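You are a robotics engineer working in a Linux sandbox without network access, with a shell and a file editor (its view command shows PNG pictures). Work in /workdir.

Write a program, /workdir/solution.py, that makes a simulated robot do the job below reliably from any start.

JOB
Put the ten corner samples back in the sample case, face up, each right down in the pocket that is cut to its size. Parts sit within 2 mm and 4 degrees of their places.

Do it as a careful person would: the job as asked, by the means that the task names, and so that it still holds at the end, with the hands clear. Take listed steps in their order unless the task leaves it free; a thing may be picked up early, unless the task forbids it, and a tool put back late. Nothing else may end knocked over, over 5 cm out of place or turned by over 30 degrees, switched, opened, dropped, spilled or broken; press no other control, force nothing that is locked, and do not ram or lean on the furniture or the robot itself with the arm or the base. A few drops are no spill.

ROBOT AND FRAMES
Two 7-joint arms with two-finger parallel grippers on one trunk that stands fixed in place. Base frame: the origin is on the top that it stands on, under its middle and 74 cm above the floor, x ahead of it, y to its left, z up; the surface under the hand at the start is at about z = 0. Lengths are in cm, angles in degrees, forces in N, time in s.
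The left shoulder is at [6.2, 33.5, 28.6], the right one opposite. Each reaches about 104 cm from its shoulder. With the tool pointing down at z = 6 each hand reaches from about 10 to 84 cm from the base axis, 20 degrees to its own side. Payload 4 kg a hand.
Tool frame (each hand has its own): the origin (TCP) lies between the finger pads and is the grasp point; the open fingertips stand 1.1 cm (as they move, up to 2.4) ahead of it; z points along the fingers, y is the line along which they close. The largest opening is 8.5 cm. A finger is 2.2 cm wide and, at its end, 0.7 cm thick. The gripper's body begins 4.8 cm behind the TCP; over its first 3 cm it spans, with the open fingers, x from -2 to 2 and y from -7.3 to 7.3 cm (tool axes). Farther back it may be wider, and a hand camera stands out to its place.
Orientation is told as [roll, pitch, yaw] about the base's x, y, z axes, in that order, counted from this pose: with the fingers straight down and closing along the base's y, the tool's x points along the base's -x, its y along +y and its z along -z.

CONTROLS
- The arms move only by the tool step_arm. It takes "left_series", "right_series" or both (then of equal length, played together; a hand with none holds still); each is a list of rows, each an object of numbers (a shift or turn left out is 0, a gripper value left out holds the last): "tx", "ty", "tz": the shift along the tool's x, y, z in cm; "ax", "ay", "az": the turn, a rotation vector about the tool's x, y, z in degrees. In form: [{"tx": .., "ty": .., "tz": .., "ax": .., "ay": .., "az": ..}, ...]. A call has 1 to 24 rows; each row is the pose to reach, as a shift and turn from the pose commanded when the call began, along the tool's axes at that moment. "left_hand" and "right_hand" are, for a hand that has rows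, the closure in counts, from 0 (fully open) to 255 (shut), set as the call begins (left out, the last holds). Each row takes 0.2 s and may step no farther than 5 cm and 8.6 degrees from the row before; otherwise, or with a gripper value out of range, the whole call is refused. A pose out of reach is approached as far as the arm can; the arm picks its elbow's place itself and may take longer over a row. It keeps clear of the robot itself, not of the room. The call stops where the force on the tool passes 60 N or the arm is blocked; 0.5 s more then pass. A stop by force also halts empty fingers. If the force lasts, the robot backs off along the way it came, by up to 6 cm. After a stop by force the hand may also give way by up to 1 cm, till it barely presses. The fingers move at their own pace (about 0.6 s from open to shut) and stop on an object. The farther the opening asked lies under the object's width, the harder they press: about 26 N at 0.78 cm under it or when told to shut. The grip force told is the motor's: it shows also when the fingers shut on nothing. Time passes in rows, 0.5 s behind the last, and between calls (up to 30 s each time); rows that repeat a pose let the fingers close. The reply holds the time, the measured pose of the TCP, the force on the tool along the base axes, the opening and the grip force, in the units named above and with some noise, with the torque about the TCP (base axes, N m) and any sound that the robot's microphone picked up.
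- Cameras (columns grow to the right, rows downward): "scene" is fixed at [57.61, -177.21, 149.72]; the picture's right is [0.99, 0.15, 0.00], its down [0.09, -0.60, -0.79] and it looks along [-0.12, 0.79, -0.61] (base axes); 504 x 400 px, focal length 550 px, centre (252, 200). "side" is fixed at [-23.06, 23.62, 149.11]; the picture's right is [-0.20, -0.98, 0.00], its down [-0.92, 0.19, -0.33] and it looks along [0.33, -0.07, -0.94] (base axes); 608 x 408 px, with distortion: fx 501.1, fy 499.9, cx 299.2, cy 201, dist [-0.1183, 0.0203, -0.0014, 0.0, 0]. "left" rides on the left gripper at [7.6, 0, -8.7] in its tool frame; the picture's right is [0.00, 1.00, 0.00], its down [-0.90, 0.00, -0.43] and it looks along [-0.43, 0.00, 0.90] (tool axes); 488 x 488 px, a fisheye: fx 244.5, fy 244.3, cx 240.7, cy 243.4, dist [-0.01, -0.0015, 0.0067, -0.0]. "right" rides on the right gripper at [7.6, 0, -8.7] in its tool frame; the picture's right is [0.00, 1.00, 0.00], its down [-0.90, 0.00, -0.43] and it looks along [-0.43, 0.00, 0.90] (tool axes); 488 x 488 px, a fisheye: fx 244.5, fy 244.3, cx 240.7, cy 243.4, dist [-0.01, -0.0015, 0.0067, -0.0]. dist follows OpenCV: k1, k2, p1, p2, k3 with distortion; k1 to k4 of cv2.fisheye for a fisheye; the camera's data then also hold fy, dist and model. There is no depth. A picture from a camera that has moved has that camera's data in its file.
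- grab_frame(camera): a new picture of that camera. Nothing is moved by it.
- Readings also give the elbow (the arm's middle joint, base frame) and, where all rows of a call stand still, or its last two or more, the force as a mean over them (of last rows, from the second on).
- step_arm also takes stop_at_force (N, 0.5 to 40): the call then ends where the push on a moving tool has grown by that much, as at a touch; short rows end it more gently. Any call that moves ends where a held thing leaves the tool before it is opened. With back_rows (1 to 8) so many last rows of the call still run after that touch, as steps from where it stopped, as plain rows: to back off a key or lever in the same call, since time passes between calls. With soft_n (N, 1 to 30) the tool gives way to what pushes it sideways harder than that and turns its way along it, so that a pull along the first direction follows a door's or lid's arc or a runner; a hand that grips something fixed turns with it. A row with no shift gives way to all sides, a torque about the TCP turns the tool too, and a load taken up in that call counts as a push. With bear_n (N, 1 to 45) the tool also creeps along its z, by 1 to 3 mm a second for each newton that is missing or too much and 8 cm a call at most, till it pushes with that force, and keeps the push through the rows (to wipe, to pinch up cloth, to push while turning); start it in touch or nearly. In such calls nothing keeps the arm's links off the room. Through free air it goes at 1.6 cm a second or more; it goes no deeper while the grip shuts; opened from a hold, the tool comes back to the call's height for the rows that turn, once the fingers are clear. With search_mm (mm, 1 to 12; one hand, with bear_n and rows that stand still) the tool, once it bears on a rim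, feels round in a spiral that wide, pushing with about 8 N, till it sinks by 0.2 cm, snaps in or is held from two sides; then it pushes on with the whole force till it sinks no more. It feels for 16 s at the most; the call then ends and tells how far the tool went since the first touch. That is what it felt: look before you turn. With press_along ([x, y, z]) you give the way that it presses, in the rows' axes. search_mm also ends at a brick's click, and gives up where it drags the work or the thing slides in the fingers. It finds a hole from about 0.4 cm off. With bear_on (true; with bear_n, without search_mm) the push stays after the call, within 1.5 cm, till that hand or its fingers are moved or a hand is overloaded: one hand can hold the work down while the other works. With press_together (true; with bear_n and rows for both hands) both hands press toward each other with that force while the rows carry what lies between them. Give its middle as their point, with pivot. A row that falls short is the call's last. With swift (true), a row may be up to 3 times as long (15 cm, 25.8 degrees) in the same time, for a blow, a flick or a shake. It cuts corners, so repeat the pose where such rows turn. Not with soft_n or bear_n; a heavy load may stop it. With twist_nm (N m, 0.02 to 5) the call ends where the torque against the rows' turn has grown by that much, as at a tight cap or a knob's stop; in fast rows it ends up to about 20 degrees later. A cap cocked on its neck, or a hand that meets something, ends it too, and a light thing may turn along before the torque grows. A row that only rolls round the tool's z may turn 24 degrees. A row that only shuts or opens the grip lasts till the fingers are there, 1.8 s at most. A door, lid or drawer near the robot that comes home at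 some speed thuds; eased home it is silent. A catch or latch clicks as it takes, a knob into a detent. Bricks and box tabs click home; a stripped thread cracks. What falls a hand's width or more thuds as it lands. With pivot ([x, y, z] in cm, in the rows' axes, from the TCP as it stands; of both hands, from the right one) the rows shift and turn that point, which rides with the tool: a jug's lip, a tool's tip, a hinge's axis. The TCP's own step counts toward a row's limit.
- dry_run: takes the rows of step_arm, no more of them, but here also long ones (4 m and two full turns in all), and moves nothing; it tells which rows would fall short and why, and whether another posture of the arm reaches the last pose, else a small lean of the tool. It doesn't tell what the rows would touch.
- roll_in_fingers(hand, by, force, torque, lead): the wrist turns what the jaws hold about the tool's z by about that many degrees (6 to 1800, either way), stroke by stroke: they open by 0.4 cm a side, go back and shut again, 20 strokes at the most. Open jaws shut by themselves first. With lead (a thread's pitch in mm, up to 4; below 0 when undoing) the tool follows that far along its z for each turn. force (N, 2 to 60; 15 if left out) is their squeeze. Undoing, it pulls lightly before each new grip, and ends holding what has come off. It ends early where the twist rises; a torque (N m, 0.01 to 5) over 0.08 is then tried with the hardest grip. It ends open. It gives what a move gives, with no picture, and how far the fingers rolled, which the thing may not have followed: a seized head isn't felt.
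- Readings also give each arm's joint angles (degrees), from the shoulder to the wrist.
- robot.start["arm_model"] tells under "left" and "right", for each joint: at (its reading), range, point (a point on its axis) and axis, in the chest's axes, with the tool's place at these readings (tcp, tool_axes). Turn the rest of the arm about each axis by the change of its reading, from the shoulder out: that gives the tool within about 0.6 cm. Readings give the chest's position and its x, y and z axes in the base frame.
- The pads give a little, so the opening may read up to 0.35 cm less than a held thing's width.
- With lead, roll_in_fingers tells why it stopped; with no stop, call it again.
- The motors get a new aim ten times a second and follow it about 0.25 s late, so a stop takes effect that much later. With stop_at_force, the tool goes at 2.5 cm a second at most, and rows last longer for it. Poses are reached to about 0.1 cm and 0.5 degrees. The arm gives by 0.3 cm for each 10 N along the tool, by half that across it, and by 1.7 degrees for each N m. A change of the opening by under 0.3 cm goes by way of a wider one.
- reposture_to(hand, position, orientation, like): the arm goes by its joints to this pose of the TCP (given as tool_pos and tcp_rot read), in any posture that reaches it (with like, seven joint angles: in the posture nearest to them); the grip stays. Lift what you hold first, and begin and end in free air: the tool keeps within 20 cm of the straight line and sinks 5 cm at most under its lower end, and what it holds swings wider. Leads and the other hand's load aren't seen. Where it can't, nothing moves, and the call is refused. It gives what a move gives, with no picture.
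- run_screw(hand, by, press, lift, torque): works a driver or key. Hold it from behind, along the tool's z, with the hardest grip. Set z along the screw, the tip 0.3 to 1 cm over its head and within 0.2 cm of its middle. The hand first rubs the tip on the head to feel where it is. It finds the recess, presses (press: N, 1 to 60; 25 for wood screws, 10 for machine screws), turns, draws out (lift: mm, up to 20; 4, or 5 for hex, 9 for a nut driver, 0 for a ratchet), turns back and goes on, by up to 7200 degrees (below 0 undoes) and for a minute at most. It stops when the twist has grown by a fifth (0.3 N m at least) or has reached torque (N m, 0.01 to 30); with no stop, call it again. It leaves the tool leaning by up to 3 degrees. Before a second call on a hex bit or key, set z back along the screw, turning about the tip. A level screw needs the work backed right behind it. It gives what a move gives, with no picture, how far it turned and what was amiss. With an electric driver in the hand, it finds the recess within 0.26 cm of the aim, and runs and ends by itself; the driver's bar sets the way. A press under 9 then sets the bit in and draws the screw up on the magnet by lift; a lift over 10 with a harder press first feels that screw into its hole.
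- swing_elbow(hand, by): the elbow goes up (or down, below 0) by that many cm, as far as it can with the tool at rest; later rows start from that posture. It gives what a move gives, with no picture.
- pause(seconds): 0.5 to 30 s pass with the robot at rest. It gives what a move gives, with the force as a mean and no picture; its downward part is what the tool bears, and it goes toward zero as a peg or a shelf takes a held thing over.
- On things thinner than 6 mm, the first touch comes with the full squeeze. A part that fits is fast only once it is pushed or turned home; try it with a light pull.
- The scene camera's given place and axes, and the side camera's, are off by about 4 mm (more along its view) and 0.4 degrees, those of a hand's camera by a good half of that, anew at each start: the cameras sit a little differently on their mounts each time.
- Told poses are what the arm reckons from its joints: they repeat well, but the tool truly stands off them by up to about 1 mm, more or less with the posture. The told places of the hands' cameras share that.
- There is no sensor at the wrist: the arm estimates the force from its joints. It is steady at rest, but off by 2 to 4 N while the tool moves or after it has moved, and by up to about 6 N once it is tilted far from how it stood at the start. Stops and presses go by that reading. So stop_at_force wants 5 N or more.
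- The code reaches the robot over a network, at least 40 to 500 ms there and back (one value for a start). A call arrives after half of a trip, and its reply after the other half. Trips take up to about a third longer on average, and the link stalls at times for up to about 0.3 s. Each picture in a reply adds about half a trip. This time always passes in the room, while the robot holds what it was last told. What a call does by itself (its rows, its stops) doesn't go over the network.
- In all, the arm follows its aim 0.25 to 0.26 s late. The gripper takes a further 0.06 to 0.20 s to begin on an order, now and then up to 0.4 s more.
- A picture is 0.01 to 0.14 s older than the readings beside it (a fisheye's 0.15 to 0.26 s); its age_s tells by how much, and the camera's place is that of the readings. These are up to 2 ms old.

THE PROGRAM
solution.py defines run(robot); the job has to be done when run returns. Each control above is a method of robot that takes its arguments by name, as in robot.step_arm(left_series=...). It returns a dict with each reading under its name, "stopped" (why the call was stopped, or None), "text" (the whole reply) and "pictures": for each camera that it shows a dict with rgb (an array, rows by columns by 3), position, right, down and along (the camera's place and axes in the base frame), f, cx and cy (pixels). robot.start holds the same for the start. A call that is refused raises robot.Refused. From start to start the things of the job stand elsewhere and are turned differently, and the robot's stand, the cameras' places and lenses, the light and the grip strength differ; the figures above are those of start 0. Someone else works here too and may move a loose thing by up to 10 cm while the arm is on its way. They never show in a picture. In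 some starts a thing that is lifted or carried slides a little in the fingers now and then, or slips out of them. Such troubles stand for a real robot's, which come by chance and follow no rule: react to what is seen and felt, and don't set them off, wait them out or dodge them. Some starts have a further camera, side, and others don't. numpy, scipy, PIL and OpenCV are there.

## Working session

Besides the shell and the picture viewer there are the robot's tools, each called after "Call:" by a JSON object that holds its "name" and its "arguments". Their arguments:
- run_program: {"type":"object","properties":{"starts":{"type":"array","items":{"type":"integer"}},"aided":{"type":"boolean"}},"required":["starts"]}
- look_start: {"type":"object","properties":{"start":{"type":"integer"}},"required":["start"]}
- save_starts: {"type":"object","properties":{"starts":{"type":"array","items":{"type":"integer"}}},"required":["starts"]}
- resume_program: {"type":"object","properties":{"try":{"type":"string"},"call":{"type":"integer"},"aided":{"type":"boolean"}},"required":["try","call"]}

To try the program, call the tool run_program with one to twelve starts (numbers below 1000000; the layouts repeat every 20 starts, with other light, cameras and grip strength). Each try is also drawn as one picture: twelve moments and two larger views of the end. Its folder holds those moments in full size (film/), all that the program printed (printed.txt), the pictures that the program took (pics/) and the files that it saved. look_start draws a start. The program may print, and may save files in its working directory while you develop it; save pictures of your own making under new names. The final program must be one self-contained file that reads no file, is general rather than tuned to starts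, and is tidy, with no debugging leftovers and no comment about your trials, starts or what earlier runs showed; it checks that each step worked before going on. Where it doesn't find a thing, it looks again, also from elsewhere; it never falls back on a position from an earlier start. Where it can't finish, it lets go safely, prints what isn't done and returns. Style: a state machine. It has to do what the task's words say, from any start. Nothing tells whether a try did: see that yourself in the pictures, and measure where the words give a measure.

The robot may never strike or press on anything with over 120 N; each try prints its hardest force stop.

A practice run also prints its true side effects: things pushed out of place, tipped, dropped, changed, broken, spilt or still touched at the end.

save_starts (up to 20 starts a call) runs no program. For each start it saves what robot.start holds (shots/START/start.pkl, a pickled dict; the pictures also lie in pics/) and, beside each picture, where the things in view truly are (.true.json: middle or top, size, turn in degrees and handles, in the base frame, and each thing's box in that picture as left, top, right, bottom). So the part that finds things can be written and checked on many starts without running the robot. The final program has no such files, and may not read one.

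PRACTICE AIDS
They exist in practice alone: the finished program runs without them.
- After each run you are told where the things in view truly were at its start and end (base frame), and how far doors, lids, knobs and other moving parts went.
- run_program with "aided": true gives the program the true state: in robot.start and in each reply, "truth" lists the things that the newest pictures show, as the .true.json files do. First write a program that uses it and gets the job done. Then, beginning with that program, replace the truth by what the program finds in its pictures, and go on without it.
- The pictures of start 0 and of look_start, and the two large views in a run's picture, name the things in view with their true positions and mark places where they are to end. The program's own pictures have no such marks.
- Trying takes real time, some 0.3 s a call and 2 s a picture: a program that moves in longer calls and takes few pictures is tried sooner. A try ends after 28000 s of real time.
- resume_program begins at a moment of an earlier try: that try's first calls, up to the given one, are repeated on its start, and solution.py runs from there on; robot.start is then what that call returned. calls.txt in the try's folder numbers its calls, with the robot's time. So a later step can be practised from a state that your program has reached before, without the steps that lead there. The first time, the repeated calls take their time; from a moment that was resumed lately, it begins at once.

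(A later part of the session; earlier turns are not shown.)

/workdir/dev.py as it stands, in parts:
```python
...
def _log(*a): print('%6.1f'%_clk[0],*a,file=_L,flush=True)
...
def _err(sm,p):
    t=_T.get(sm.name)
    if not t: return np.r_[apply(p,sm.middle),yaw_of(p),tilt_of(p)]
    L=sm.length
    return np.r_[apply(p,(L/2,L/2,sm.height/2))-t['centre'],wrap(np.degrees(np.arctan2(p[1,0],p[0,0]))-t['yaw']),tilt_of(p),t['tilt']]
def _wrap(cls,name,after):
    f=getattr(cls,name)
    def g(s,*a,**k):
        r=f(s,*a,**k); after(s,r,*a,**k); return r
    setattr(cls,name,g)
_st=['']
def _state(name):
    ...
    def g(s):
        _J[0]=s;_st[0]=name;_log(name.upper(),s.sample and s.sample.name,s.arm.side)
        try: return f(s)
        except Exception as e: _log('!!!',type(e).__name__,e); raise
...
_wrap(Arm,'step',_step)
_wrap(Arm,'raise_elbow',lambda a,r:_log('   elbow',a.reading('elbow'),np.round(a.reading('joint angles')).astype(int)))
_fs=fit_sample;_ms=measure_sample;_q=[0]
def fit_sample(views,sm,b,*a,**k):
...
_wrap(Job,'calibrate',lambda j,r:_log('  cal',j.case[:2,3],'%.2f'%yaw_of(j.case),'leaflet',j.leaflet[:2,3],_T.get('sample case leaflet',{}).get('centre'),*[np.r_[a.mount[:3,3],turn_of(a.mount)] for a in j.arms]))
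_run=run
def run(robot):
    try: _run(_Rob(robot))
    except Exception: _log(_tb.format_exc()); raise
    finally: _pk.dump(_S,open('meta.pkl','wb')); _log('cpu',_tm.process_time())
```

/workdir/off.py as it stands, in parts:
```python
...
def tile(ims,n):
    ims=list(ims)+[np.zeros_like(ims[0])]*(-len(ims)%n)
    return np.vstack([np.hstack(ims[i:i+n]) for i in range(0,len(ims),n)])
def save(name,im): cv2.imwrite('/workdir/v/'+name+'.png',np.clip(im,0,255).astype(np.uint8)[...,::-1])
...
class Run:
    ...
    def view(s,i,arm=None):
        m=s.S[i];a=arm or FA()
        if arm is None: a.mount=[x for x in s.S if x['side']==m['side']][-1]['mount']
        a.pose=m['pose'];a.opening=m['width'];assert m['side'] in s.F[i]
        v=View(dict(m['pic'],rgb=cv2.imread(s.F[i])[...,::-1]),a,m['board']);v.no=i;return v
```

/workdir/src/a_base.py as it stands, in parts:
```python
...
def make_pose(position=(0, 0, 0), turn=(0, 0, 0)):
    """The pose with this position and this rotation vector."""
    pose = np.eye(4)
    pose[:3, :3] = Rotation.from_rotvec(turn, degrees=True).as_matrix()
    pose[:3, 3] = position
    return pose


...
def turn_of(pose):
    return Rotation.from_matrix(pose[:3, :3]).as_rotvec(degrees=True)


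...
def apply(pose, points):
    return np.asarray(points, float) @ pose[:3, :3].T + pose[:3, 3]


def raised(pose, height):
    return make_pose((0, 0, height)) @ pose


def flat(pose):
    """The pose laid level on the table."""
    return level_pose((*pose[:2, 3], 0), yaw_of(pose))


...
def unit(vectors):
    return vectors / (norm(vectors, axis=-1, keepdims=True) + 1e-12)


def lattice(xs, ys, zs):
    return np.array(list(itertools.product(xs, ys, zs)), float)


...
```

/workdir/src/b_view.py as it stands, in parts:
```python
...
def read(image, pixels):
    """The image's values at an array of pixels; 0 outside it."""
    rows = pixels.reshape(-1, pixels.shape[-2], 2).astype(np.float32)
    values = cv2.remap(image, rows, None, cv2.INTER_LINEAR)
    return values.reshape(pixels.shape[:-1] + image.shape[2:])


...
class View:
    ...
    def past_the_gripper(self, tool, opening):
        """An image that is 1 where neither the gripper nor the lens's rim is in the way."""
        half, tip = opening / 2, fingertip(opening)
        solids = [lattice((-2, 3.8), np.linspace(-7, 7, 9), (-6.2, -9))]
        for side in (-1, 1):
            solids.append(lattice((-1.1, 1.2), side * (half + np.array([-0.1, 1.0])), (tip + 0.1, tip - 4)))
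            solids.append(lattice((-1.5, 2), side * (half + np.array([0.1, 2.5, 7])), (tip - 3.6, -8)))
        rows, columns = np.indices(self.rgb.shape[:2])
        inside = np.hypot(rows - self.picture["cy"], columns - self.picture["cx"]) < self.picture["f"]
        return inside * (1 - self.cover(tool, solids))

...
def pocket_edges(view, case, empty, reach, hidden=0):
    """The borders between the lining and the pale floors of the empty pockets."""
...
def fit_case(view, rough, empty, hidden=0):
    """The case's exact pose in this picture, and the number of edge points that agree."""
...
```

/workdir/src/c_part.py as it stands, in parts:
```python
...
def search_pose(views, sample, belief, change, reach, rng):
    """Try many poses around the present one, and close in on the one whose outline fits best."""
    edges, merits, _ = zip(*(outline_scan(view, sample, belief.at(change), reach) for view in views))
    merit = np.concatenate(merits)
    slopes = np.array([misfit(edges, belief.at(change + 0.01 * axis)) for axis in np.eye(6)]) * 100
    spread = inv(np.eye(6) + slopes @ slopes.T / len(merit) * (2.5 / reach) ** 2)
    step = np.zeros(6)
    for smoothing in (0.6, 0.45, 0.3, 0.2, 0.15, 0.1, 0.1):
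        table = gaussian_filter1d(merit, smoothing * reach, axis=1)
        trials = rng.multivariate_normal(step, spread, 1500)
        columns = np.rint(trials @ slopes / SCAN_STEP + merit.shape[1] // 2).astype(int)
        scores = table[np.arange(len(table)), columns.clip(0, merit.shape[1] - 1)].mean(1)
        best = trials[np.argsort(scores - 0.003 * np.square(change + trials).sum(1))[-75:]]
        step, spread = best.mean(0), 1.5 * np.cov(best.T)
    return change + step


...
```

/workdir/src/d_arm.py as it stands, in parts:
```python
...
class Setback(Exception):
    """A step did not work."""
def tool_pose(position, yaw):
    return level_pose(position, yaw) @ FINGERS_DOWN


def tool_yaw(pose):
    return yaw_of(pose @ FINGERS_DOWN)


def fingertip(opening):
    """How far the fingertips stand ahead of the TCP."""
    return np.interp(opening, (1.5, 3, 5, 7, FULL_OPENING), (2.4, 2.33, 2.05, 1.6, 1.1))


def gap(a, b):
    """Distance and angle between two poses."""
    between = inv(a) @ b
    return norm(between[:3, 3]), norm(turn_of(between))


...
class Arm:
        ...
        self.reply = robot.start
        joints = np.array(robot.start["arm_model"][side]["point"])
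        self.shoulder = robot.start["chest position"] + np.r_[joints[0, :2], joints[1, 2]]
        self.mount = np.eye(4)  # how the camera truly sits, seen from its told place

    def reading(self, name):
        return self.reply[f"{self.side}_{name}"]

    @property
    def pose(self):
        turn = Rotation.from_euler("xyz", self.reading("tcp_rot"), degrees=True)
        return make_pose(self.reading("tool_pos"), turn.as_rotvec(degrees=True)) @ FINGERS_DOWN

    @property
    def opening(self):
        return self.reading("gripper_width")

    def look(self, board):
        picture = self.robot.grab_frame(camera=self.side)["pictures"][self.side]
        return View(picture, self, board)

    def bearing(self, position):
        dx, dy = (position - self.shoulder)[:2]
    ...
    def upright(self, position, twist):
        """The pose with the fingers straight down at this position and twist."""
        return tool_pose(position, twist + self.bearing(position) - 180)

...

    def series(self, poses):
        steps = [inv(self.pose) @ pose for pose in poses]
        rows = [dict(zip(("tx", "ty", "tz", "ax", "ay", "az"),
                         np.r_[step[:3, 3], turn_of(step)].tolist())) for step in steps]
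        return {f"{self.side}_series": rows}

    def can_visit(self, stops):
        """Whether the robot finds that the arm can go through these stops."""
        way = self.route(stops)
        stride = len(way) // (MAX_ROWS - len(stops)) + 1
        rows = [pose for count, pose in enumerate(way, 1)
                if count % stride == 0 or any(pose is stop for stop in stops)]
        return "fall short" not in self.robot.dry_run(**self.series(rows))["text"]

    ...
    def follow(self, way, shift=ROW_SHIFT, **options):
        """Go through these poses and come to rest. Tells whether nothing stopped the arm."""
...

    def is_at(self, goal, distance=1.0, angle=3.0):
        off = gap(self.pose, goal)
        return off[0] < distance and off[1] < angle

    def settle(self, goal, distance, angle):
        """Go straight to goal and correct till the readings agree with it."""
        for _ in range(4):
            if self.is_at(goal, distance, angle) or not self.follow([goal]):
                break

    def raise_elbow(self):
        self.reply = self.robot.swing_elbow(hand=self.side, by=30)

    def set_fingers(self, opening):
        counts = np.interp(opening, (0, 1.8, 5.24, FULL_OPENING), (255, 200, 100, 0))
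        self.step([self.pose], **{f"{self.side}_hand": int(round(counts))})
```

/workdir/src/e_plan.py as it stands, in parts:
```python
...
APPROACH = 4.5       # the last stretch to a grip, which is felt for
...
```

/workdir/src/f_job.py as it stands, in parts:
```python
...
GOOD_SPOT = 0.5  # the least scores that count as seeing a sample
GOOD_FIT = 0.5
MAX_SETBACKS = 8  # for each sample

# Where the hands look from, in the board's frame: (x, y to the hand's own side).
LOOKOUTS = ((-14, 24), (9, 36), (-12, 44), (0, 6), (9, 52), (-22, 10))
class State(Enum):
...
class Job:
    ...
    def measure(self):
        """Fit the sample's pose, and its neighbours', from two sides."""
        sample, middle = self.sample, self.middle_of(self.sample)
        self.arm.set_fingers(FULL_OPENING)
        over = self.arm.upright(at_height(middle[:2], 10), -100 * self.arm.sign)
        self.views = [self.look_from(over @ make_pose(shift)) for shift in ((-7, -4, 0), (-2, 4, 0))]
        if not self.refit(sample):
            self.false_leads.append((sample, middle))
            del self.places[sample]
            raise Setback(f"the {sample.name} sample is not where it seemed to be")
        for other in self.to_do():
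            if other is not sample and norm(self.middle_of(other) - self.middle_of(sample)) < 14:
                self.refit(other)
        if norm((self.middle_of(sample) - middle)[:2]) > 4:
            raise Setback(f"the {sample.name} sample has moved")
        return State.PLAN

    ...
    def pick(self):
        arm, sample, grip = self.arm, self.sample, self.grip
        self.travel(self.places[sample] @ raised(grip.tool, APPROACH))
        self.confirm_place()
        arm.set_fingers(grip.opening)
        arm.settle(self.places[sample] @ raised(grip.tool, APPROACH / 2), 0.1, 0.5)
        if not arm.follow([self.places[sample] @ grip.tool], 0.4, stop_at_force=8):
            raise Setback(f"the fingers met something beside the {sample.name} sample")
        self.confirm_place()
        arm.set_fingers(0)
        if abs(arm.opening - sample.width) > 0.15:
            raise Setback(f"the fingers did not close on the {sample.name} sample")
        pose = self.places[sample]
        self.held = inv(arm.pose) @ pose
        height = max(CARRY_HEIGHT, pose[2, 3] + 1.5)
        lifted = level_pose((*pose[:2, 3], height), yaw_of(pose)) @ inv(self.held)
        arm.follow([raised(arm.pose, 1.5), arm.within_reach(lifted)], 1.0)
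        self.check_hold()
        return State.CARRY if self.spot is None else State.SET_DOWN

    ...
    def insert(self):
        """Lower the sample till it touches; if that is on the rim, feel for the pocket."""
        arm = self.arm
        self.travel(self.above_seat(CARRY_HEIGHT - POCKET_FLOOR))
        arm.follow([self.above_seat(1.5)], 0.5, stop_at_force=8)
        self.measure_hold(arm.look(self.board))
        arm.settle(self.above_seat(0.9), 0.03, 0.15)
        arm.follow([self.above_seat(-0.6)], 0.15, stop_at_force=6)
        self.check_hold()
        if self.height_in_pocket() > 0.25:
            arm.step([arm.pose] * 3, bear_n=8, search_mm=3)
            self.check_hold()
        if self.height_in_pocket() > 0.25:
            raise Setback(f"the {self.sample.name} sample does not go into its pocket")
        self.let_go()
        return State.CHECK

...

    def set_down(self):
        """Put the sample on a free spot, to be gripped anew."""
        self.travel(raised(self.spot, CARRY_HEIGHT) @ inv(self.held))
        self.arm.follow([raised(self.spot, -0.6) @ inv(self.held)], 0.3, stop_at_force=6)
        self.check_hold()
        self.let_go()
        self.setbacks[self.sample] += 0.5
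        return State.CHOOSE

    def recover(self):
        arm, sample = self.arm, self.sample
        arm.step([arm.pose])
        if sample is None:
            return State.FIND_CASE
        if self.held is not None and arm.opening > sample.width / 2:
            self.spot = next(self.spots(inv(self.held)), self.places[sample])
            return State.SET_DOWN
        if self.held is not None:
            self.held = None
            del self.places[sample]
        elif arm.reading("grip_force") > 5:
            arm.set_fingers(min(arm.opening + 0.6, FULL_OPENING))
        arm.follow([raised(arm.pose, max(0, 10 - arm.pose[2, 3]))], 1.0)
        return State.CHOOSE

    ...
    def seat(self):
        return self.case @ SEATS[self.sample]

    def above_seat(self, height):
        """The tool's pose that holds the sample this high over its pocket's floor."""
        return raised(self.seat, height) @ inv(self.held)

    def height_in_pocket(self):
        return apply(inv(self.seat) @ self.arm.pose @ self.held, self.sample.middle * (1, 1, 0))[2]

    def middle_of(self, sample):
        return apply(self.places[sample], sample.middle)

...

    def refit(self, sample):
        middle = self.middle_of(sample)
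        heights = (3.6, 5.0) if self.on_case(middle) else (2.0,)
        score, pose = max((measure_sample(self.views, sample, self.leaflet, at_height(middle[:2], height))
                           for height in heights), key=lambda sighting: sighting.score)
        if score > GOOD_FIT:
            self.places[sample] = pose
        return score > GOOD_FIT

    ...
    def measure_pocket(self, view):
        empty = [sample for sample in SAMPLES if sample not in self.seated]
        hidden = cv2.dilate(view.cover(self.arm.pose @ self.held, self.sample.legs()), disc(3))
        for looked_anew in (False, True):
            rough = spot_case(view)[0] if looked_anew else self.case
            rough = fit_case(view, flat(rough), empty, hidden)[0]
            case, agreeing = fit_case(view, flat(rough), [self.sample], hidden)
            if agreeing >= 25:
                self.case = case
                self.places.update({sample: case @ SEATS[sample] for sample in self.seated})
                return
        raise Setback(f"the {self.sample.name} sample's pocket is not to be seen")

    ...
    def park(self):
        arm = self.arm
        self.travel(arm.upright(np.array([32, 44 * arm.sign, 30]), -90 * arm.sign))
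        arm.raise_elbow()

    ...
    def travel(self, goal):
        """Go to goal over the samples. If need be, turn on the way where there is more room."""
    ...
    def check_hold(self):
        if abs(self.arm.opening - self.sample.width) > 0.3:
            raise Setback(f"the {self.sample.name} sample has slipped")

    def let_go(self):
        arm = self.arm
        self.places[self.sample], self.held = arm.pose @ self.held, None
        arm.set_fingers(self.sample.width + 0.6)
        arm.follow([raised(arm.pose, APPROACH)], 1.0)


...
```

```bash
cd /workdir; grep -v "^left_\|^right_\|^chest" runs/008_start15/log.txt | cut -c1-260 | sed 's/, / /g'
```

```text
rep [35.99 46.01 24.04] [0.0 -0.1 113.6] [-20.3 7.1 3.7 112.2 -0.4 60.8 90.6] 3.2
clock: 3.2
rep [35.98 -46.03 23.95] [0.0 0.2 -113.6] [-25.5 7.2 -1.8 112.1 0.0 60.6 90.1] 7.5
clock: 7.5
go [34.9 -4.99 8.86] [0.2 -0.2 -135.0] [37.4 31.1 -9.3 112.0 8.2 37.8 -6.9] 10.7
still [34.9 -5.03 8.9] [0.2 -0.2 -135.0] [37.3 31.0 -9.4 112.1 8.2 37.7 -6.8] 11.5
still [34.9 -5.03 8.89] [0.2 -0.2 -135.0] [37.3 31.0 -9.4 112.1 8.2 37.7 -6.8] 12.3
still [34.89 -5.03 8.89] [0.2 -0.2 -135.0] [37.3 31.0 -9.4 112.1 8.2 37.7 -6.8] 13.2
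still [34.9 -5.03 8.89] [0.2 -0.2 -135.0] [37.3 31.0 -9.4 112.1 8.2 37.7 -6.8] 14.0
tx [34.9 -5.03 8.89] [0.2 -0.2 -135.0] [37.3 31.0 -9.4 112.1 8.2 37.7 -6.8] 14.8
tx [34.9 -5.03 8.89] [0.2 -0.2 -135.0] [37.3 31.0 -9.4 112.1 8.2 37.7 -6.8] 15.8
tx [34.9 -5.03 8.89] [0.2 -0.2 -135.0] [37.3 31.0 -9.4 112.1 8.2 37.7 -6.8] 16.6
tx [34.95 -5.01 8.89] [0.2 -0.2 -135.0] [37.2 31.1 -9.4 111.9 8.2 37.8 -6.8] 17.4
tx [34.95 -5.01 8.91] [0.2 -0.2 -135.0] [37.2 31.0 -9.4 112.0 8.2 37.8 -6.8] 18.3
tx [34.95 -5.01 8.9] [0.2 -0.2 -135.0] [37.2 31.0 -9.4 112.0 8.2 37.8 -6.8] 19.1
tx [35.05 -4.96 8.89] [0.2 -0.2 -135.0] [37.2 31.1 -9.4 111.8 8.2 37.9 -6.7] 20.0
tx [35.0 -4.96 8.9] [0.2 -0.2 -135.0] [37.2 31.1 -9.4 111.9 8.2 37.9 -6.7] 20.8
tx [35.0 -4.96 8.9] [0.2 -0.2 -135.0] [37.2 31.1 -9.4 111.9 8.2 37.9 -6.7] 21.6
tx [35.05 -4.87 8.9] [0.2 -0.2 -134.9] [37.3 31.2 -9.4 111.7 8.2 38.0 -6.7] 22.6
tx [35.07 -4.87 8.93] [0.2 -0.2 -135.0] [37.2 31.1 -9.4 111.7 8.2 38.0 -6.7] 23.4
tx [35.07 -4.87 8.93] [0.2 -0.2 -135.0] [37.2 31.1 -9.4 111.7 8.2 38.0 -6.7] 24.2
tx [35.07 -4.88 8.93] [0.2 -0.2 -135.0] [37.2 31.1 -9.4 111.7 8.2 38.0 -6.7] 25.1
tx [35.07 -4.87 8.93] [0.2 -0.2 -135.0] [37.2 31.1 -9.4 111.7 8.2 38.0 -6.7] 25.9
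-tx [35.07 -4.88 8.93] [0.2 -0.2 -135.0] [37.2 31.1 -9.4 111.7 8.2 38.0 -6.7] 26.7
-tx [35.07 -4.87 8.93] [0.2 -0.2 -135.0] [37.2 31.1 -9.4 111.7 8.2 38.0 -6.7] 27.5
-tx [35.07 -4.87 8.93] [0.2 -0.2 -135.0] [37.2 31.1 -9.4 111.7 8.2 38.0 -6.7] 28.4
-tx [35.07 -4.87 8.93] [0.2 -0.2 -135.0] [37.2 31.1 -9.4 111.7 8.2 38.0 -6.7] 29.2
-tx [35.07 -4.88 8.93] [0.2 -0.2 -135.0] [37.2 31.1 -9.4 111.7 8.2 38.0 -6.7] 30.0
-tx [35.07 -4.87 8.93] [0.2 -0.2 -135.0] [37.2 31.1 -9.4 111.7 8.2 38.0 -6.7] 30.9
-tx [34.96 -4.93 8.9] [0.2 -0.2 -134.9] [37.3 31.1 -9.4 111.9 8.2 37.9 -6.8] 31.7
-tx [34.97 -4.93 8.91] [0.2 -0.2 -135.0] [37.3 31.0 -9.4 111.8 8.2 37.9 -6.8] 32.5
-tx [34.96 -4.94 8.9] [0.2 -0.2 -135.0] [37.3 31.1 -9.4 111.8 8.2 37.9 -6.8] 33.4
-tx [34.96 -4.94 8.9] [0.2 -0.2 -135.0] [37.3 31.1 -9.4 111.8 8.2 37.9 -6.8] 34.2
-tx [34.96 -4.93 8.9] [0.2 -0.2 -135.0] [37.3 31.1 -9.4 111.8 8.2 37.9 -6.8] 35.0
-tx [34.96 -4.93 8.9] [0.2 -0.2 -135.0] [37.3 31.1 -9.4 111.8 8.2 37.9 -6.8] 35.9
-tx [34.9 -5.07 8.9] [0.2 -0.2 -135.0] [37.2 30.9 -9.4 112.1 8.2 37.8 -6.8] 36.7
-tx [34.9 -5.06 8.9] [0.2 -0.2 -135.0] [37.2 30.9 -9.4 112.1 8.2 37.8 -6.8] 37.5
az [34.9 -5.06 8.9] [0.2 -0.2 -135.0] [37.2 30.9 -9.4 112.1 8.2 37.8 -6.8] 38.5
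az [34.9 -5.06 8.9] [0.2 -0.2 -135.0] [37.2 30.9 -9.4 112.1 8.2 37.8 -6.8] 39.4
az [34.9 -5.06 8.9] [0.2 -0.2 -135.0] [37.2 30.9 -9.4 112.1 8.2 37.8 -6.8] 40.2
az [34.9 -5.06 8.9] [0.2 -0.2 -135.0] [37.2 30.9 -9.4 112.1 8.2 37.8 -6.8] 41.0
az [34.9 -5.06 8.9] [0.2 -0.2 -135.5] [37.3 30.9 -9.3 112.1 8.1 37.8 -7.2] 41.8
az [34.9 -5.06 8.9] [0.2 -0.2 -135.5] [37.3 30.9 -9.3 112.1 8.1 37.8 -7.1] 42.6
az [34.9 -5.06 8.9] [0.2 -0.2 -135.5] [37.3 30.9 -9.3 112.1 8.1 37.8 -7.1] 43.5
az [34.9 -5.06 8.9] [0.2 -0.2 -135.5] [37.3 30.9 -9.3 112.1 8.1 37.8 -7.1] 44.5
az [34.9 -5.06 8.9] [0.2 -0.2 -135.5] [37.3 30.9 -9.3 112.1 8.1 37.8 -7.1] 45.3
az [34.9 -5.05 8.89] [0.2 -0.2 -136.0] [37.4 30.9 -9.1 112.1 7.9 37.7 -7.5] 46.1
-az [34.9 -5.06 8.9] [0.2 -0.2 -136.0] [37.4 30.9 -9.1 112.1 7.9 37.7 -7.5] 47.0
-az [34.9 -5.06 8.9] [0.2 -0.2 -136.0] [37.4 30.9 -9.1 112.1 7.9 37.7 -7.5] 47.8
-az [34.91 -5.06 8.89] [0.2 -0.2 -135.4] [37.3 30.9 -9.3 112.1 8.1 37.7 -7.1] 48.6
-az [34.9 -5.06 8.89] [0.2 -0.2 -135.5] [37.3 30.9 -9.3 112.1 8.1 37.7 -7.1] 49.4
-az [34.91 -5.06 8.89] [0.2 -0.2 -135.5] [37.3 30.9 -9.3 112.1 8.1 37.7 -7.1] 50.3
-az [34.91 -5.06 8.89] [0.2 -0.2 -135.5] [37.3 30.9 -9.3 112.1 8.1 37.7 -7.1] 51.1
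-az [34.9 -5.06 8.89] [0.2 -0.2 -135.5] [37.3 30.9 -9.3 112.1 8.1 37.7 -7.1] 51.9
-az [34.91 -5.06 8.89] [0.2 -0.2 -134.9] [37.2 30.9 -9.4 112.1 8.2 37.7 -6.8] 52.8
-az [34.91 -5.06 8.89] [0.2 -0.2 -134.9] [37.2 31.0 -9.4 112.1 8.2 37.7 -6.8] 53.6
-az [34.91 -5.06 8.89] [0.2 -0.2 -134.9] [37.2 30.9 -9.4 112.1 8.2 37.7 -6.8] 54.4
ay [34.91 -5.06 8.89] [0.2 -0.2 -135.0] [37.2 31.0 -9.4 112.1 8.2 37.7 -6.8] 55.2
ay [34.91 -5.06 8.89] [0.2 -0.2 -135.0] [37.2 31.0 -9.4 112.1 8.2 37.7 -6.8] 56.1
ay [34.91 -5.06 8.89] [0.2 -0.2 -135.0] [37.2 31.0 -9.4 112.1 8.2 37.7 -6.8] 56.9
ay [34.91 -5.06 8.89] [0.2 -0.2 -135.0] [37.2 30.9 -9.4 112.1 8.2 37.7 -6.8] 57.8
ay [34.89 -5.04 8.99] [0.0 0.3 -134.9] [37.0 30.6 -9.5 112.5 8.1 37.2 -6.6] 58.7
ay [34.89 -5.04 8.97] [0.0 0.2 -134.9] [37.0 30.7 -9.5 112.5 8.1 37.2 -6.6] 59.5
ay [34.89 -5.04 8.98] [0.0 0.2 -134.9] [37.0 30.7 -9.5 112.5 8.1 37.2 -6.6] 60.4
ay [34.87 -5.06 8.97] [0.3 0.7 -134.9] [37.4 30.4 -9.3 113.0 8.4 36.5 -7.0] 61.2
ay [34.88 -5.04 8.98] [0.3 0.7 -134.9] [37.3 30.4 -9.3 113.0 8.4 36.5 -7.0] 62.0
ay [34.88 -5.05 8.97] [0.3 0.7 -134.9] [37.3 30.4 -9.3 113.0 8.4 36.5 -7.0] 62.9
-ay [34.88 -5.05 8.98] [0.3 0.7 -134.9] [37.3 30.4 -9.3 113.0 8.4 36.5 -7.0] 63.7
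-ay [34.88 -5.05 8.97] [0.3 0.7 -134.9] [37.3 30.4 -9.3 113.0 8.4 36.5 -7.0] 64.5
-ay [34.88 -5.05 8.97] [0.3 0.7 -134.9] [37.3 30.4 -9.3 113.0 8.4 36.5 -7.0] 65.3
-ay [34.9 -5.03 8.99] [0.0 0.3 -134.9] [37.0 30.7 -9.6 112.5 8.1 37.2 -6.6] 66.2
-ay [34.89 -5.05 8.96] [0.0 0.2 -134.9] [37.0 30.7 -9.5 112.5 8.1 37.2 -6.6] 67.0
-ay [34.89 -5.04 8.97] [0.0 0.2 -134.9] [37.0 30.7 -9.5 112.5 8.1 37.2 -6.6] 67.8
-ay [34.89 -5.05 8.97] [0.0 0.2 -134.9] [37.0 30.7 -9.5 112.5 8.1 37.2 -6.6] 68.7
-ay [34.89 -5.05 8.97] [0.0 0.2 -134.9] [37.0 30.7 -9.5 112.5 8.1 37.2 -6.6] 69.5
-ay [34.89 -5.05 8.97] [0.0 0.2 -134.9] [37.0 30.7 -9.5 112.5 8.1 37.2 -6.6] 70.3
-ay [34.9 -5.01 8.98] [-0.2 -0.2 -134.9] [36.7 30.9 -9.8 112.0 7.8 37.9 -6.3] 71.2
tz [34.91 -5.0 8.78] [-0.2 -0.2 -134.9] [36.7 31.2 -9.7 112.1 7.9 37.6 -6.3] 72.0
tz [34.93 -5.01 8.66] [-0.2 -0.2 -134.9] [36.8 31.3 -9.7 112.1 7.9 37.4 -6.3] 72.8
tz [34.92 -5.01 8.67] [-0.2 -0.2 -134.9] [36.8 31.3 -9.7 112.1 7.9 37.4 -6.3] 73.7
tz [34.9 -5.05 8.58] [-0.2 -0.2 -134.9] [36.8 31.4 -9.6 112.2 8.0 37.3 -6.4] 74.5
tz [34.91 -5.04 8.46] [-0.2 -0.2 -134.9] [36.8 31.5 -9.6 112.3 8.0 37.1 -6.4] 75.4
tz [34.91 -5.07 8.35] [-0.2 -0.2 -134.9] [36.8 31.6 -9.6 112.3 8.0 36.9 -6.4] 76.2
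tz [34.9 -5.02 8.25] [-0.2 -0.2 -134.9] [36.9 31.8 -9.5 112.4 8.1 36.7 -6.4] 77.0
tz [34.88 -5.07 8.13] [-0.2 -0.2 -134.9] [36.9 31.9 -9.5 112.5 8.1 36.5 -6.5] 77.9
tz [34.9 -5.05 8.01] [-0.2 -0.2 -134.9] [36.9 32.0 -9.5 112.5 8.1 36.3 -6.5] 78.7
tz [34.87 -5.07 7.91] [-0.2 -0.2 -134.9] [36.9 32.1 -9.4 112.6 8.2 36.1 -6.5] 79.5
tz [34.88 -5.08 7.8] [-0.2 -0.2 -134.9] [37.0 32.3 -9.4 112.7 8.2 35.9 -6.6] 80.4
tz [34.88 -5.08 7.68] [-0.2 -0.2 -134.9] [37.0 32.4 -9.4 112.7 8.3 35.7 -6.6] 81.2
updown [34.9 -5.05 7.63] [-0.2 -0.2 -134.9] [37.0 32.5 -9.4 112.7 8.3 35.7 -6.6] 84.1
updown [34.93 -5.03 7.66] [-0.2 -0.2 -134.9] [37.0 32.5 -9.4 112.6 8.3 35.7 -6.6] 87.0
updown [34.94 -5.02 7.58] [-0.2 -0.2 -134.9] [37.0 32.6 -9.4 112.6 8.3 35.6 -6.6] 89.8
updown [34.91 -5.07 7.49] [-0.2 -0.2 -134.9] [37.0 32.7 -9.4 112.7 8.4 35.5 -6.7] 92.7
updown [34.92 -5.04 7.51] [-0.2 -0.2 -134.9] [37.0 32.7 -9.4 112.7 8.4 35.5 -6.7] 95.6
updown [34.89 -5.04 7.46] [-0.2 -0.2 -134.9] [37.0 32.7 -9.4 112.8 8.4 35.4 -6.7] 98.4
pause [34.89 -5.03 7.47] [-0.2 -0.2 -134.9] [37.0 32.7 -9.4 112.8 8.4 35.4 -6.7] 100.0
pause [34.89 -5.03 7.47] [-0.2 -0.2 -134.9] [37.0 32.7 -9.4 112.8 8.4 35.4 -6.7] 101.7
pause [34.89 -5.03 7.47] [-0.2 -0.2 -134.9] [37.0 32.7 -9.4 112.8 8.4 35.4 -6.7] 103.3
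still8 [34.89 -5.03 7.47] [-0.2 -0.2 -134.9] [37.0 32.7 -9.4 112.8 8.4 35.4 -6.7] 105.6
still8 [34.89 -5.03 7.47] [-0.2 -0.2 -134.9] [37.0 32.7 -9.4 112.8 8.4 35.4 -6.7] 107.8
still8 [34.89 -5.03 7.47] [-0.2 -0.2 -134.9] [37.0 32.7 -9.4 112.8 8.4 35.4 -6.7] 110.1
{'position': array([40.25  0.33 16.19]) 'right': array([ 0.7087 -0.7055 -0.0036]) 'down': array([-0.6347 -0.6396  0.4338]) 'along': array([-0.3083 -0.3051 -0.901 ]) 'f': 244.5 'cx': 240.7 'cy': 243.4 'fy': 244.3 'dist': array([-0.01   -0.0015,
```

```bash
cd /workdir && python - <<'EOF'
def sub(f,a,b):
    s=open(f).read(); assert s.count(a)==1,(f,a,s.count(a)); open(f,'w').write(s.replace(a,b))
sub('src/b_view.py','''        solids = [lattice((-2, 3.8), np.linspace(-7, 7, 9), (-6.2, -9))]
        for side in (-1, 1):
            solids.append(lattice((-1.1, 1.2), side * (half + np.array([-0.1, 1.0])), (tip + 0.1, tip - 4)))
            solids.append(lattice((-1.5, 2), side * (half + np.array([0.1, 2.5, 7])), (tip - 3.6, -8)))
''','''        solids = [lattice((-2, 2.6), np.linspace(-7, 7, 9), (-6.6, -9))]
        for side in (1, -1):
            pad = lattice((-1.1, 1.2), half + np.array([-0.05, 1.0]), (tip + 0.1, tip - 4))
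            finger = lattice((-1.1, 1.2), half + np.array([0.7, 1.9]), (tip - 1.9, tip - 4))
            links = np.r_[lattice((-1.5, 1.7), half + np.array([0.1, 3]), [tip - 3.6]),
                          lattice((-2, 2.2), (0.2, 6.8 + half / 4), [-7.5]), [(1.5, 6.8 + half / 4, -4)]]
            solids += [solid * (1, side, 1) for solid in (pad, finger, links)]
''')
EOF
cat > t10.py <<'EOF'
exec(open('off.py').read())
r=Run('007_start15');ims=[]
I=[86,87,88,168]+[i for i,m in enumerate(r.S) if m['tag']=='carry' and m['name'] in('silver','cherry')][-2:]
for i in I:
    m=r.S[i];v=r.view(i);im=255*(v.rgb/255)**.6;e=cv2.morphologyEx(v.clear.astype(np.uint8),cv2.MORPH_GRADIENT,np.ones((2,2)))>0;im[e]=(0,255,255);ims.append(im)
save('a',tile(ims,3))
EOF
python t10.py
```

```text
(no output)
```

View /workdir/v/a.png

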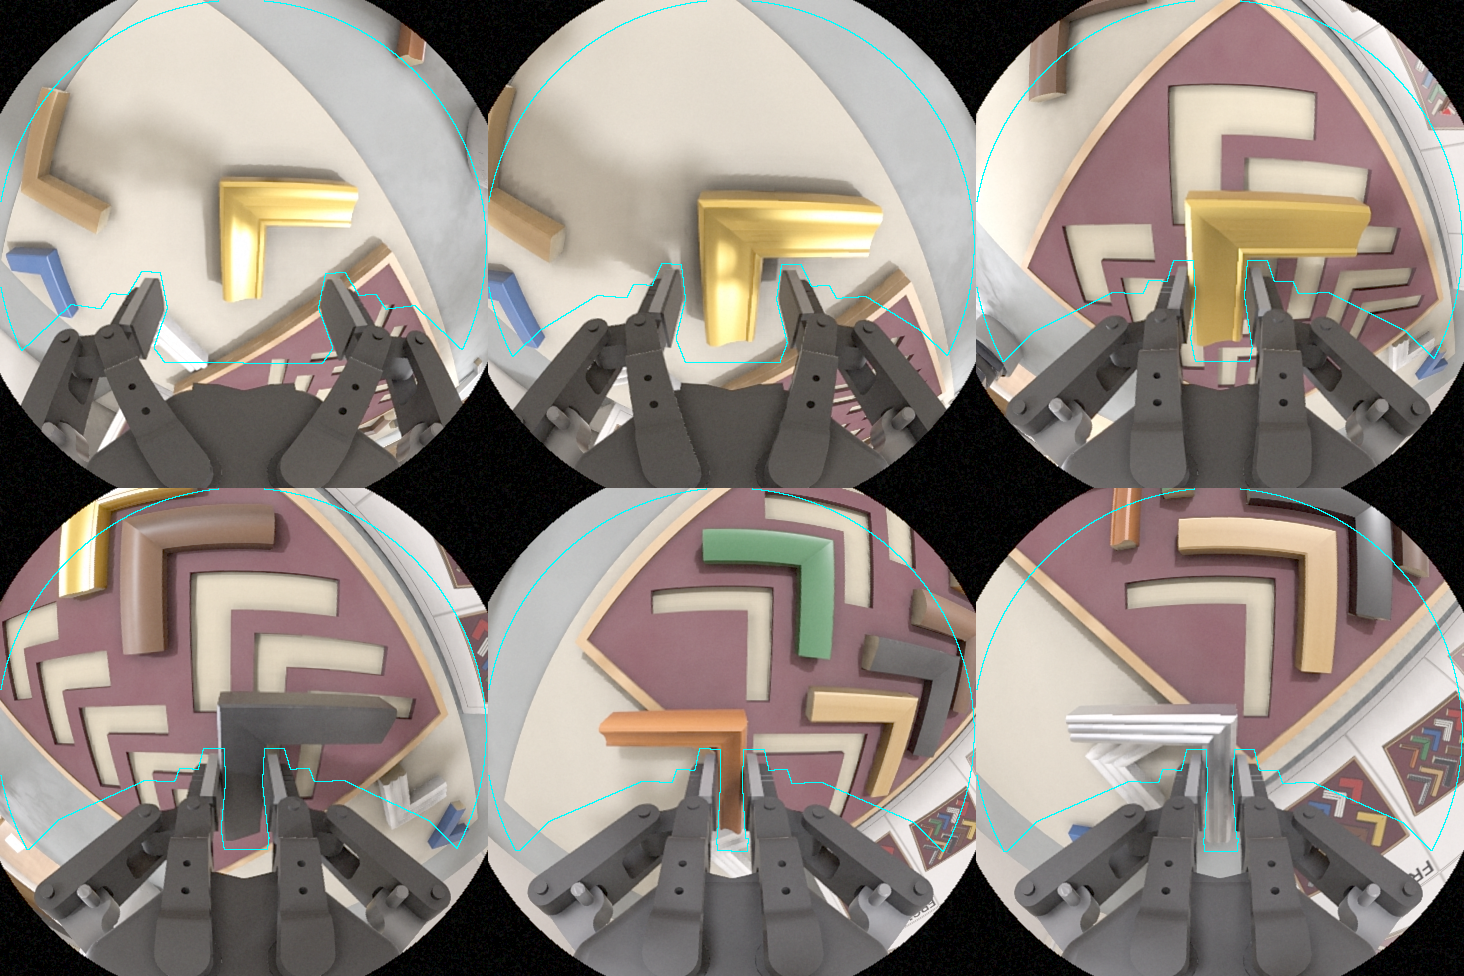

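```bash
cd /workdir && cat > ed.py <<'EOF'
def sub(f,a,b):
    f='/workdir/'+(f if '.' in f else {'a':'src/a_base.py','b':'src/b_view.py','c':'src/c_part.py','d':'src/d_arm.py','e':'src/e_plan.py','f':'src/f_job.py'}[f])
    s=open(f).read()
    if isinstance(a,tuple):
        assert s.count(a[0])==1,(f,a[0],s.count(a[0])); i=s.index(a[0]); j=s.index(a[1],i+1) if a[1] else len(s); s=s[:i]+b+s[j:]
    else:
        assert s.count(a)==1,(f,a,s.count(a)); s=s.replace(a,b)
    open(f,'w').write(s)
EOF
python - <<'EOF'
from ed import sub
sub('b','lattice((-2, 2.6), np.linspace(-7, 7, 9), (-6.6, -9))','lattice((-2, 2.3), np.linspace(-7, 7, 9), (-6.7, -9))')
sub('b','half + np.array([0.7, 1.9]), (tip - 1.9, tip - 4))','half + np.array([0.7, 1.6]), (tip - 2, tip - 4))')
sub('b','lattice((-1.5, 1.7), half + np.array([0.1, 3]), [tip - 3.6])','lattice((-1.5, 1.5), half + np.array([0.1, 3]), [tip - 3.8])')
sub('b','[(1.5, 6.8 + half / 4, -4)]]','[(1.2, 6.4 + half / 4, -4.2)]]')
sub('b','''    rows = pixels.reshape(-1''','''    if not pixels.size:
        return np.zeros(pixels.shape[:-1] + image.shape[2:])
    rows = pixels.reshape(-1''')
sub('c','''    merit = np.concatenate(merits)
''','''    merit = np.concatenate(merits)
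    if len(merit) < 10:
        return change
''')
sub('d',('    def series(self, poses):','    def can_visit'),'''    def series(self, poses):
        """The rows for these poses. Their rotation vectors run on past half a turn."""
        rows, turn = [], np.zeros(3)
        for pose in poses:
            step = inv(self.pose) @ pose
            alike = turn_of(step) - np.outer((0, 360), unit(turn_of(step)))
            turn = alike[norm(alike - turn, axis=1).argmin()]
            rows.append(dict(zip(("tx", "ty", "tz", "ax", "ay", "az"), np.r_[step[:3, 3], turn].tolist())))
        return {f"{self.side}_series": rows}

''')
sub('d',('    def is_at(self, goal','    def set_fingers'),'''    def is_at(self, goal):
        distance, angle = gap(self.pose, goal)
        return distance < 1 and angle < 3

    def line_up(self, position):
        """Correct the TCP's position by its readings. The coarser turns are left alone."""
        for _ in range(5):
            miss = position - self.pose[:3, 3]
            if norm(miss * (1, 1, 0.2)) < 0.04:
                break
            self.step([make_pose(0.8 * miss) @ self.pose] * 2)

    def rise(self, height):
        self.follow([raised(self.pose, height)], 1.0)

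    def touch_down(self, depth, shift=0.15):
        """Go straight down, this far at the most, till the tool touches something."""
        self.follow([raised(self.pose, -depth)], shift, stop_at_force=6)

    def take_posture(self, joints):
        """Bring the joints near these angles, with the tool ending where it is."""
        if abs(np.subtract(joints, self.reading("joint angles"))).max() > 15:
            self.reply = self.robot.reposture_to(hand=self.side, position=self.reading("tool_pos"),
                                                 orientation=self.reading("tcp_rot"), like=joints)

''')
sub('f','''# Where the hands look from''','''PARKED_HAND = (36, 46, 24)  # with y to its own side
PARKED_JOINTS = [-22, 7, 0, 112, 0, 61, 90]

# Where the hands look from''')
sub('f','''        self.travel(arm.upright(np.array([32, 44 * arm.sign, 30]), -90 * arm.sign))
        arm.raise_elbow()''','''        self.travel(arm.upright(np.multiply(PARKED_HAND, (1, arm.sign, 1)), -90 * arm.sign))
        arm.take_posture(PARKED_JOINTS)''')
sub('f','''        arm.settle(self.places[sample] @ raised(grip.tool, APPROACH / 2), 0.1, 0.5)
        if not arm.follow([self.places[sample] @ grip.tool], 0.4, stop_at_force=8):''','''        way = [self.places[sample] @ raised(grip.tool, height) for height in (APPROACH - 1, 0)]
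        if not arm.follow(way, 0.4, stop_at_force=8):''')
sub('f',('        arm.follow([self.above_seat(1.5)], 0.5','    def set_down'),'''        arm.follow([self.above_seat(1.1)], 0.5, stop_at_force=8)
        arm.line_up(arm.pose[:3, 3] - self.offset_from_seat() + (0, 0, 1.1))
        arm.touch_down(1.7)
        self.check_hold()
        if self.offset_from_seat()[2] > 0.35:
            arm.step([arm.pose] * 3, bear_n=8, search_mm=3)
            self.check_hold()
        if self.offset_from_seat()[2] > 0.35:
            raise Setback(f"the {self.sample.name} sample does not go into its pocket")
        self.let_go()
        return State.CHECK

    def check(self):
        """Press on the sample's corner and on both its ends, and feel whether all three are right down."""
        arm, sample = self.arm, self.sample
        arm.set_fingers(0)
        ridge, end = max(0.5, sample.ridge), sample.length - 1
        yaw, heights = tool_yaw(arm.pose), []
        for place in ((end, ridge), (ridge, ridge), (ridge, end)):
            touch = tool_pose(apply(self.seat, (*place, sample.height + fingertip(0))), yaw)
            arm.follow([raised(arm.pose, max(0, (touch - arm.pose)[2, 3] + 1.2)), raised(touch, 1.2)], 1.2)
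            arm.touch_down(1.8, 0.2)
            heights.append((arm.pose - touch)[2, 3])
        arm.rise(2)
        if np.ptp(heights) > 0.22 or abs(np.mean(heights)) > 0.28:
            raise Setback(f"the {sample.name} sample is not right down in its pocket")
        self.seated.add(sample)
        return State.CHOOSE

''')
sub('b','''    @property
    def middle(self):''','''    @property
    def ridge(self):
        """How far from its outer side a leg is highest."""
        return self.width * max(self.moulding, key=lambda point: point[1])[0]

    @property
    def middle(self):''')
sub('f',('    def height_in_pocket','    def middle_of'),'''    def offset_from_seat(self):
        foot = self.sample.middle * (1, 1, 0)
        return apply(self.arm.pose @ self.held, foot) - apply(self.seat, foot)

''')
sub('f','''        arm.follow([raised(arm.pose, APPROACH)], 1.0)''','''        arm.rise(APPROACH)''')
sub('f','''        arm.follow([raised(arm.pose, max(0, 10 - arm.pose[2, 3]))], 1.0)
''','''        arm.rise(max(0, 10 - arm.pose[2, 3]))
''')
sub('f','''            rough = fit_case(view, flat(rough), empty, hidden)[0]
            case, agreeing = fit_case(view, flat(rough), [self.sample], hidden)
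            if agreeing >= 25:''','''            case = fit_case(view, flat(rough), empty, hidden)[0]
            if len(pocket_edges(view, case, [self.sample], 1, hidden).points) >= 25:''')
sub('f','''        if not self.refit(sample):''','''        if not self.refit(sample, GOOD_FIT):''')
sub('f','''                self.refit(other)''','''                self.refit(other, SURE_FIT)''')
sub('f','def refit(self, sample):','def refit(self, sample, least):')
sub('f','''        if score > GOOD_FIT:
            self.places[sample] = pose
        return score > GOOD_FIT''','''        if score > least:
            self.places[sample] = pose
        return score > least''')
sub('f','GOOD_FIT = 0.5\n','GOOD_FIT = 0.5\nSURE_FIT = 0.8\n')
sub('dev.py',"_wrap(Arm,'raise_elbow',lambda a,r:_log('   elbow',a.reading('elbow'),np.round(a.reading('joint angles')).astype(int)))\n",'''def _td(a,r,*_):
    j=_J[0]
    if _st[0]=='check': _log('  touch',j.sample.name,'%.2f'%(a.pose[2,3]-j.seat[2,3]-j.sample.height-fingertip(0)),a.reading('wrist_force'))
_wrap(Arm,'touch_down',_td)
def _tr(j,r):
    j.arm.look(j.board);t=_T.get(j.sample.name)
    if t: _log('  truth',j.sample.name,t['foot_top_z'],t['tilt'],t['yaw'],'seat-true',_err(j.sample,j.seat)[:3],_T['sample case']['centre'])
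_wrap(Job,'insert',_tr)
_wrap(Job,'pick',lambda j,r:j.arm.look(j.board))
_wrap(Arm,'line_up',lambda a,r,*_:a.look(_J[0].board))
''')
sub('dev.py',"        try: return f(s)","        if _clk[0]>1100: raise KeyboardInterrupt\n        try: return f(s)")
sub('dev.py',"    except Exception: _log(_tb","    except KeyboardInterrupt: pass\n    except Exception: _log(_tb")
sub('dev.py',"_run=run\n","_run=run\n_print=print\ndef print(*a,**k):\n    if k or 'pockets' in a[0]: _print(*a,**k)\n")
EOF
./mk.sh
```

```text
1402 solution.py
```

Call:
{"name": "run_program", "arguments": {"starts": [1,15,2,7], "aided": true}}

```text
start 1: the program ran to its end; ended at 791 s after 445 calls; force stops 0; side effects: none; picture: runs/009_start1/film.png
truly, at the start (base frame, cm): gilt corner sample middle [30.0, -31.4, 2.0], turned 178.0 degrees; walnut corner sample middle [42.5, 15.5, 1.9], turned -135.0 degrees; black corner sample middle [42.3, 28.6, 2.0], turned -77.0 degrees; oak corner sample middle [38.5, -45.0, 1.8], turned -45.0 degrees; silver corner sample middle [25.3, 32.6, 1.8], turned -65.0 degrees; red corner sample middle [29.3, 15.7, 1.9], turned -135.0 degrees; white corner sample middle [49.6, -32.9, 1.8], turned -98.0 degrees; blue corner sample middle [53.1, -43.4, 1.8], turned 30.0 degrees; green corner sample middle [60.3, 21.8, 1.1], turned 165.0 degrees; cherry corner sample middle [20.9, -45.0, 2.0], turned 2.0 degrees; sample case middle [37.5, -8.0, 1.8], turned -90.0 degrees; cream work board middle [37.5, -8.0, 0.5], turned -90.0 degrees; sample case leaflet middle [64.5, -8.0, 13.3], turned -90.0 degrees
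truly, at the end (base frame, cm): gilt corner sample middle [43.1, 1.0, 3.0], turned -135.0 degrees; walnut corner sample middle [43.1, -5.4, 2.9], turned -135.0 degrees; black corner sample middle [43.1, -11.2, 3.0], turned -135.0 degrees; oak corner sample middle [43.1, -16.6, 2.8], turned -136.0 degrees; silver corner sample middle [43.1, -21.5, 2.8], turned -135.0 degrees; red corner sample middle [30.8, 2.1, 2.9], turned -135.0 degrees; white corner sample middle [30.8, -3.9, 2.8], turned -135.0 degrees; blue corner sample middle [30.7, -9.5, 2.8], turned -135.0 degrees; green corner sample middle [30.7, -14.7, 3.0], turned -135.0 degrees; cherry corner sample middle [30.7, -19.2, 3.0], turned -136.0 degrees; sketchbook middle [27.0, 83.0, 14.7], turned -2.0 degrees; sample case middle [37.5, -8.0, 1.8], turned -90.0 degrees; cream work board middle [37.5, -8.0, 0.5], turned -90.0 degrees
truly, parts that move: screw press platen slides from 0 (shut) to 60 (open) mm: 0 at the start, 0 to 0 on the way, 0 at the end
All samples are in their pockets.

start 15: the program ran to its end; ended at 1089 s after 628 calls; force stops 0; side effects: none; picture: runs/009_start15/film.png
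truly, at the start (base frame, cm): gilt corner sample middle [29.3, -41.5, 2.0], turned 45.0 degrees; walnut corner sample middle [42.5, 5.5, 1.9], turned -135.0 degrees; black corner sample middle [38.5, 19.0, 2.0], turned -45.0 degrees; oak corner sample middle [35.6, -57.5, 1.8], turned 108.0 degrees; silver corner sample middle [18.6, 17.9, 1.4], turned -89.0 degrees; red corner sample middle [29.3, 5.7, 1.9], turned -135.0 degrees; white corner sample middle [45.9, -40.9, 1.8], turned -14.0 degrees; blue corner sample middle [49.5, -55.0, 1.8], turned -45.0 degrees; green corner sample middle [53.1, 21.2, 2.0], turned -38.0 degrees; cherry corner sample middle [10.8, -49.7, 1.1], turned -57.0 degrees; sample case leaflet middle [64.5, -18.0, 13.3], turned -90.0 degrees; sample case middle [37.5, -18.0, 1.8], turned -90.0 degrees; cream work board middle [37.5, -18.0, 0.5], turned -90.0 degrees
truly, at the end (base frame, cm): gilt corner sample middle [43.1, -9.0, 3.0], turned -135.0 degrees; walnut corner sample middle [43.1, -15.3, 2.9], turned -135.0 degrees; black corner sample middle [43.0, -21.3, 3.0], turned -135.0 degrees; oak corner sample middle [43.1, -26.6, 2.8], turned -135.0 degrees; silver corner sample middle [43.2, -31.5, 2.8], turned -135.0 degrees; red corner sample middle [30.7, -7.9, 2.9], turned -135.0 degrees; white corner sample middle [30.7, -13.9, 2.8], turned -135.0 degrees; blue corner sample middle [30.6, -19.5, 2.8], turned -135.0 degrees; green corner sample middle [30.7, -24.6, 3.0], turned -135.0 degrees; cherry corner sample middle [30.7, -29.2, 3.0], turned -135.0 degrees; sketchbook middle [27.0, 73.0, 14.7], turned -2.0 degrees; sample case middle [37.5, -18.0, 1.8], turned -90.0 degrees; cream work board middle [37.5, -18.0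, 0.5], turned -90.0 degrees; screw press platen middle [57.0, 76.0, 23.4], slid to 0.0 (shut 0.0, open 6.0); sample case leaflet middle [64.5, -18.0, 13.3], turned -90.0 degrees
truly, parts that move: screw press platen slides from 0 (shut) to 60 (open) mm: 0 at the start, 0 to 0 on the way, 0 at the end
Not in their pockets: cherry

start 2: the program ran to its end; ended at 834 s after 423 calls; force stops 0; side effects: none; picture: runs/009_start2/film.png
truly, at the start (base frame, cm): gilt corner sample middle [29.3, -31.5, 2.0], turned 45.0 degrees; walnut corner sample middle [42.5, 15.5, 1.9], turned -135.0 degrees; black corner sample middle [38.5, 29.0, 2.0], turned -45.0 degrees; oak corner sample middle [38.5, -45.0, 1.8], turned -45.0 degrees; silver corner sample middle [24.2, 38.1, 1.8], turned 49.0 degrees; red corner sample middle [29.3, 15.7, 1.9], turned -135.0 degrees; white corner sample middle [42.5, -31.7, 1.8], turned 45.0 degrees; blue corner sample middle [53.8, -44.8, 1.8], turned -44.0 degrees; green corner sample middle [58.4, 18.6, 1.6], turned -133.0 degrees; cherry corner sample middle [26.0, -54.7, 1.5], turned -168.0 degrees; sample case leaflet middle [65.2, -12.9, 13.3], turned -90.0 degrees; sample case middle [37.5, -8.0, 1.8], turned -90.0 degrees; cream work board middle [37.5, -8.0, 0.5], turned -90.0 degrees
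truly, at the end (base frame, cm): gilt corner sample middle [43.1, 0.9, 3.0], turned -135.0 degrees; walnut corner sample middle [43.1, -5.4, 2.9], turned -135.0 degrees; black corner sample middle [43.1, -11.2, 3.0], turned -135.0 degrees; oak corner sample middle [43.1, -16.6, 2.8], turned -135.0 degrees; silver corner sample middle [43.1, -21.5, 2.8], turned -135.0 degrees; red corner sample middle [30.7, 2.0, 2.9], turned -135.0 degrees; white corner sample middle [30.7, -3.9, 2.8], turned -135.0 degrees; blue corner sample middle [30.7, -9.6, 2.8], turned -135.0 degrees; green corner sample middle [30.7, -14.7, 3.0], turned -135.0 degrees; cherry corner sample middle [30.7, -19.4, 3.0], turned -135.0 degrees; sketchbook middle [27.0, 83.0, 14.7], turned -2.0 degrees; sample case middle [37.5, -8.0, 1.8], turned -90.0 degrees; cream work board middle [37.5, -8.0, 0.5], turned -90.0 degrees
All samples are in their pockets.

start 7: the program ran to its end; ended at 1051 s after 541 calls; force stops 0; side effects: none; picture: runs/009_start7/film.png
truly, at the start (base frame, cm): gilt corner sample middle [29.3, -31.5, 2.0], turned 45.0 degrees; walnut corner sample middle [46.6, 16.1, 1.9], turned -12.0 degrees; black corner sample middle [38.5, 29.0, 2.0], turned -45.0 degrees; oak corner sample middle [38.5, -45.0, 1.8], turned -45.0 degrees; silver corner sample middle [18.1, 28.3, 1.6], turned -114.0 degrees; red corner sample middle [29.3, 15.7, 1.9], turned -135.0 degrees; white corner sample middle [43.2, -32.3, 1.8], turned 180.0 degrees; blue corner sample middle [51.0, -42.6, 1.8], turned -139.0 degrees; green corner sample middle [49.5, 29.0, 2.0], turned -45.0 degrees; cherry corner sample middle [23.0, -55.3, 1.5], turned -168.0 degrees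; sample case leaflet middle [64.5, -8.0, 13.3], turned -90.0 degrees; sample case middle [37.5, -8.0, 1.8], turned -90.0 degrees; cream work board middle [37.5, -8.0, 0.5], turned -90.0 degrees
truly, at the end (base frame, cm): gilt corner sample middle [43.1, 1.1, 3.0], turned -135.0 degrees; walnut corner sample middle [43.0, -5.3, 2.9], turned -135.0 degrees; black corner sample middle [43.1, -11.1, 3.0], turned -135.0 degrees; oak corner sample middle [43.0, -16.5, 2.8], turned -135.0 degrees; silver corner sample middle [43.0, -21.4, 2.8], turned -135.0 degrees; red corner sample middle [30.6, 2.1, 2.9], turned -135.0 degrees; white corner sample middle [30.7, -3.9, 2.8], turned -135.0 degrees; blue corner sample middle [30.6, -9.4, 2.8], turned -135.0 degrees; green corner sample middle [30.6, -14.6, 3.0], turned -136.0 degrees; cherry corner sample middle [30.7, -19.2, 3.0], turned -135.0 degrees; sketchbook middle [27.0, 83.0, 14.7], turned -2.0 degrees; sample case middle [37.4, -7.9, 1.8], turned -90.0 degrees; cream work board middle [37.5, -8.0, 0.5], turned -90.0 degrees
truly, parts that move: screw press platen slides from 0 (shut) to 60 (open) mm: 0 at the start, 0 to 0 on the way, 0 at the end
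All samples are in their pockets.
```

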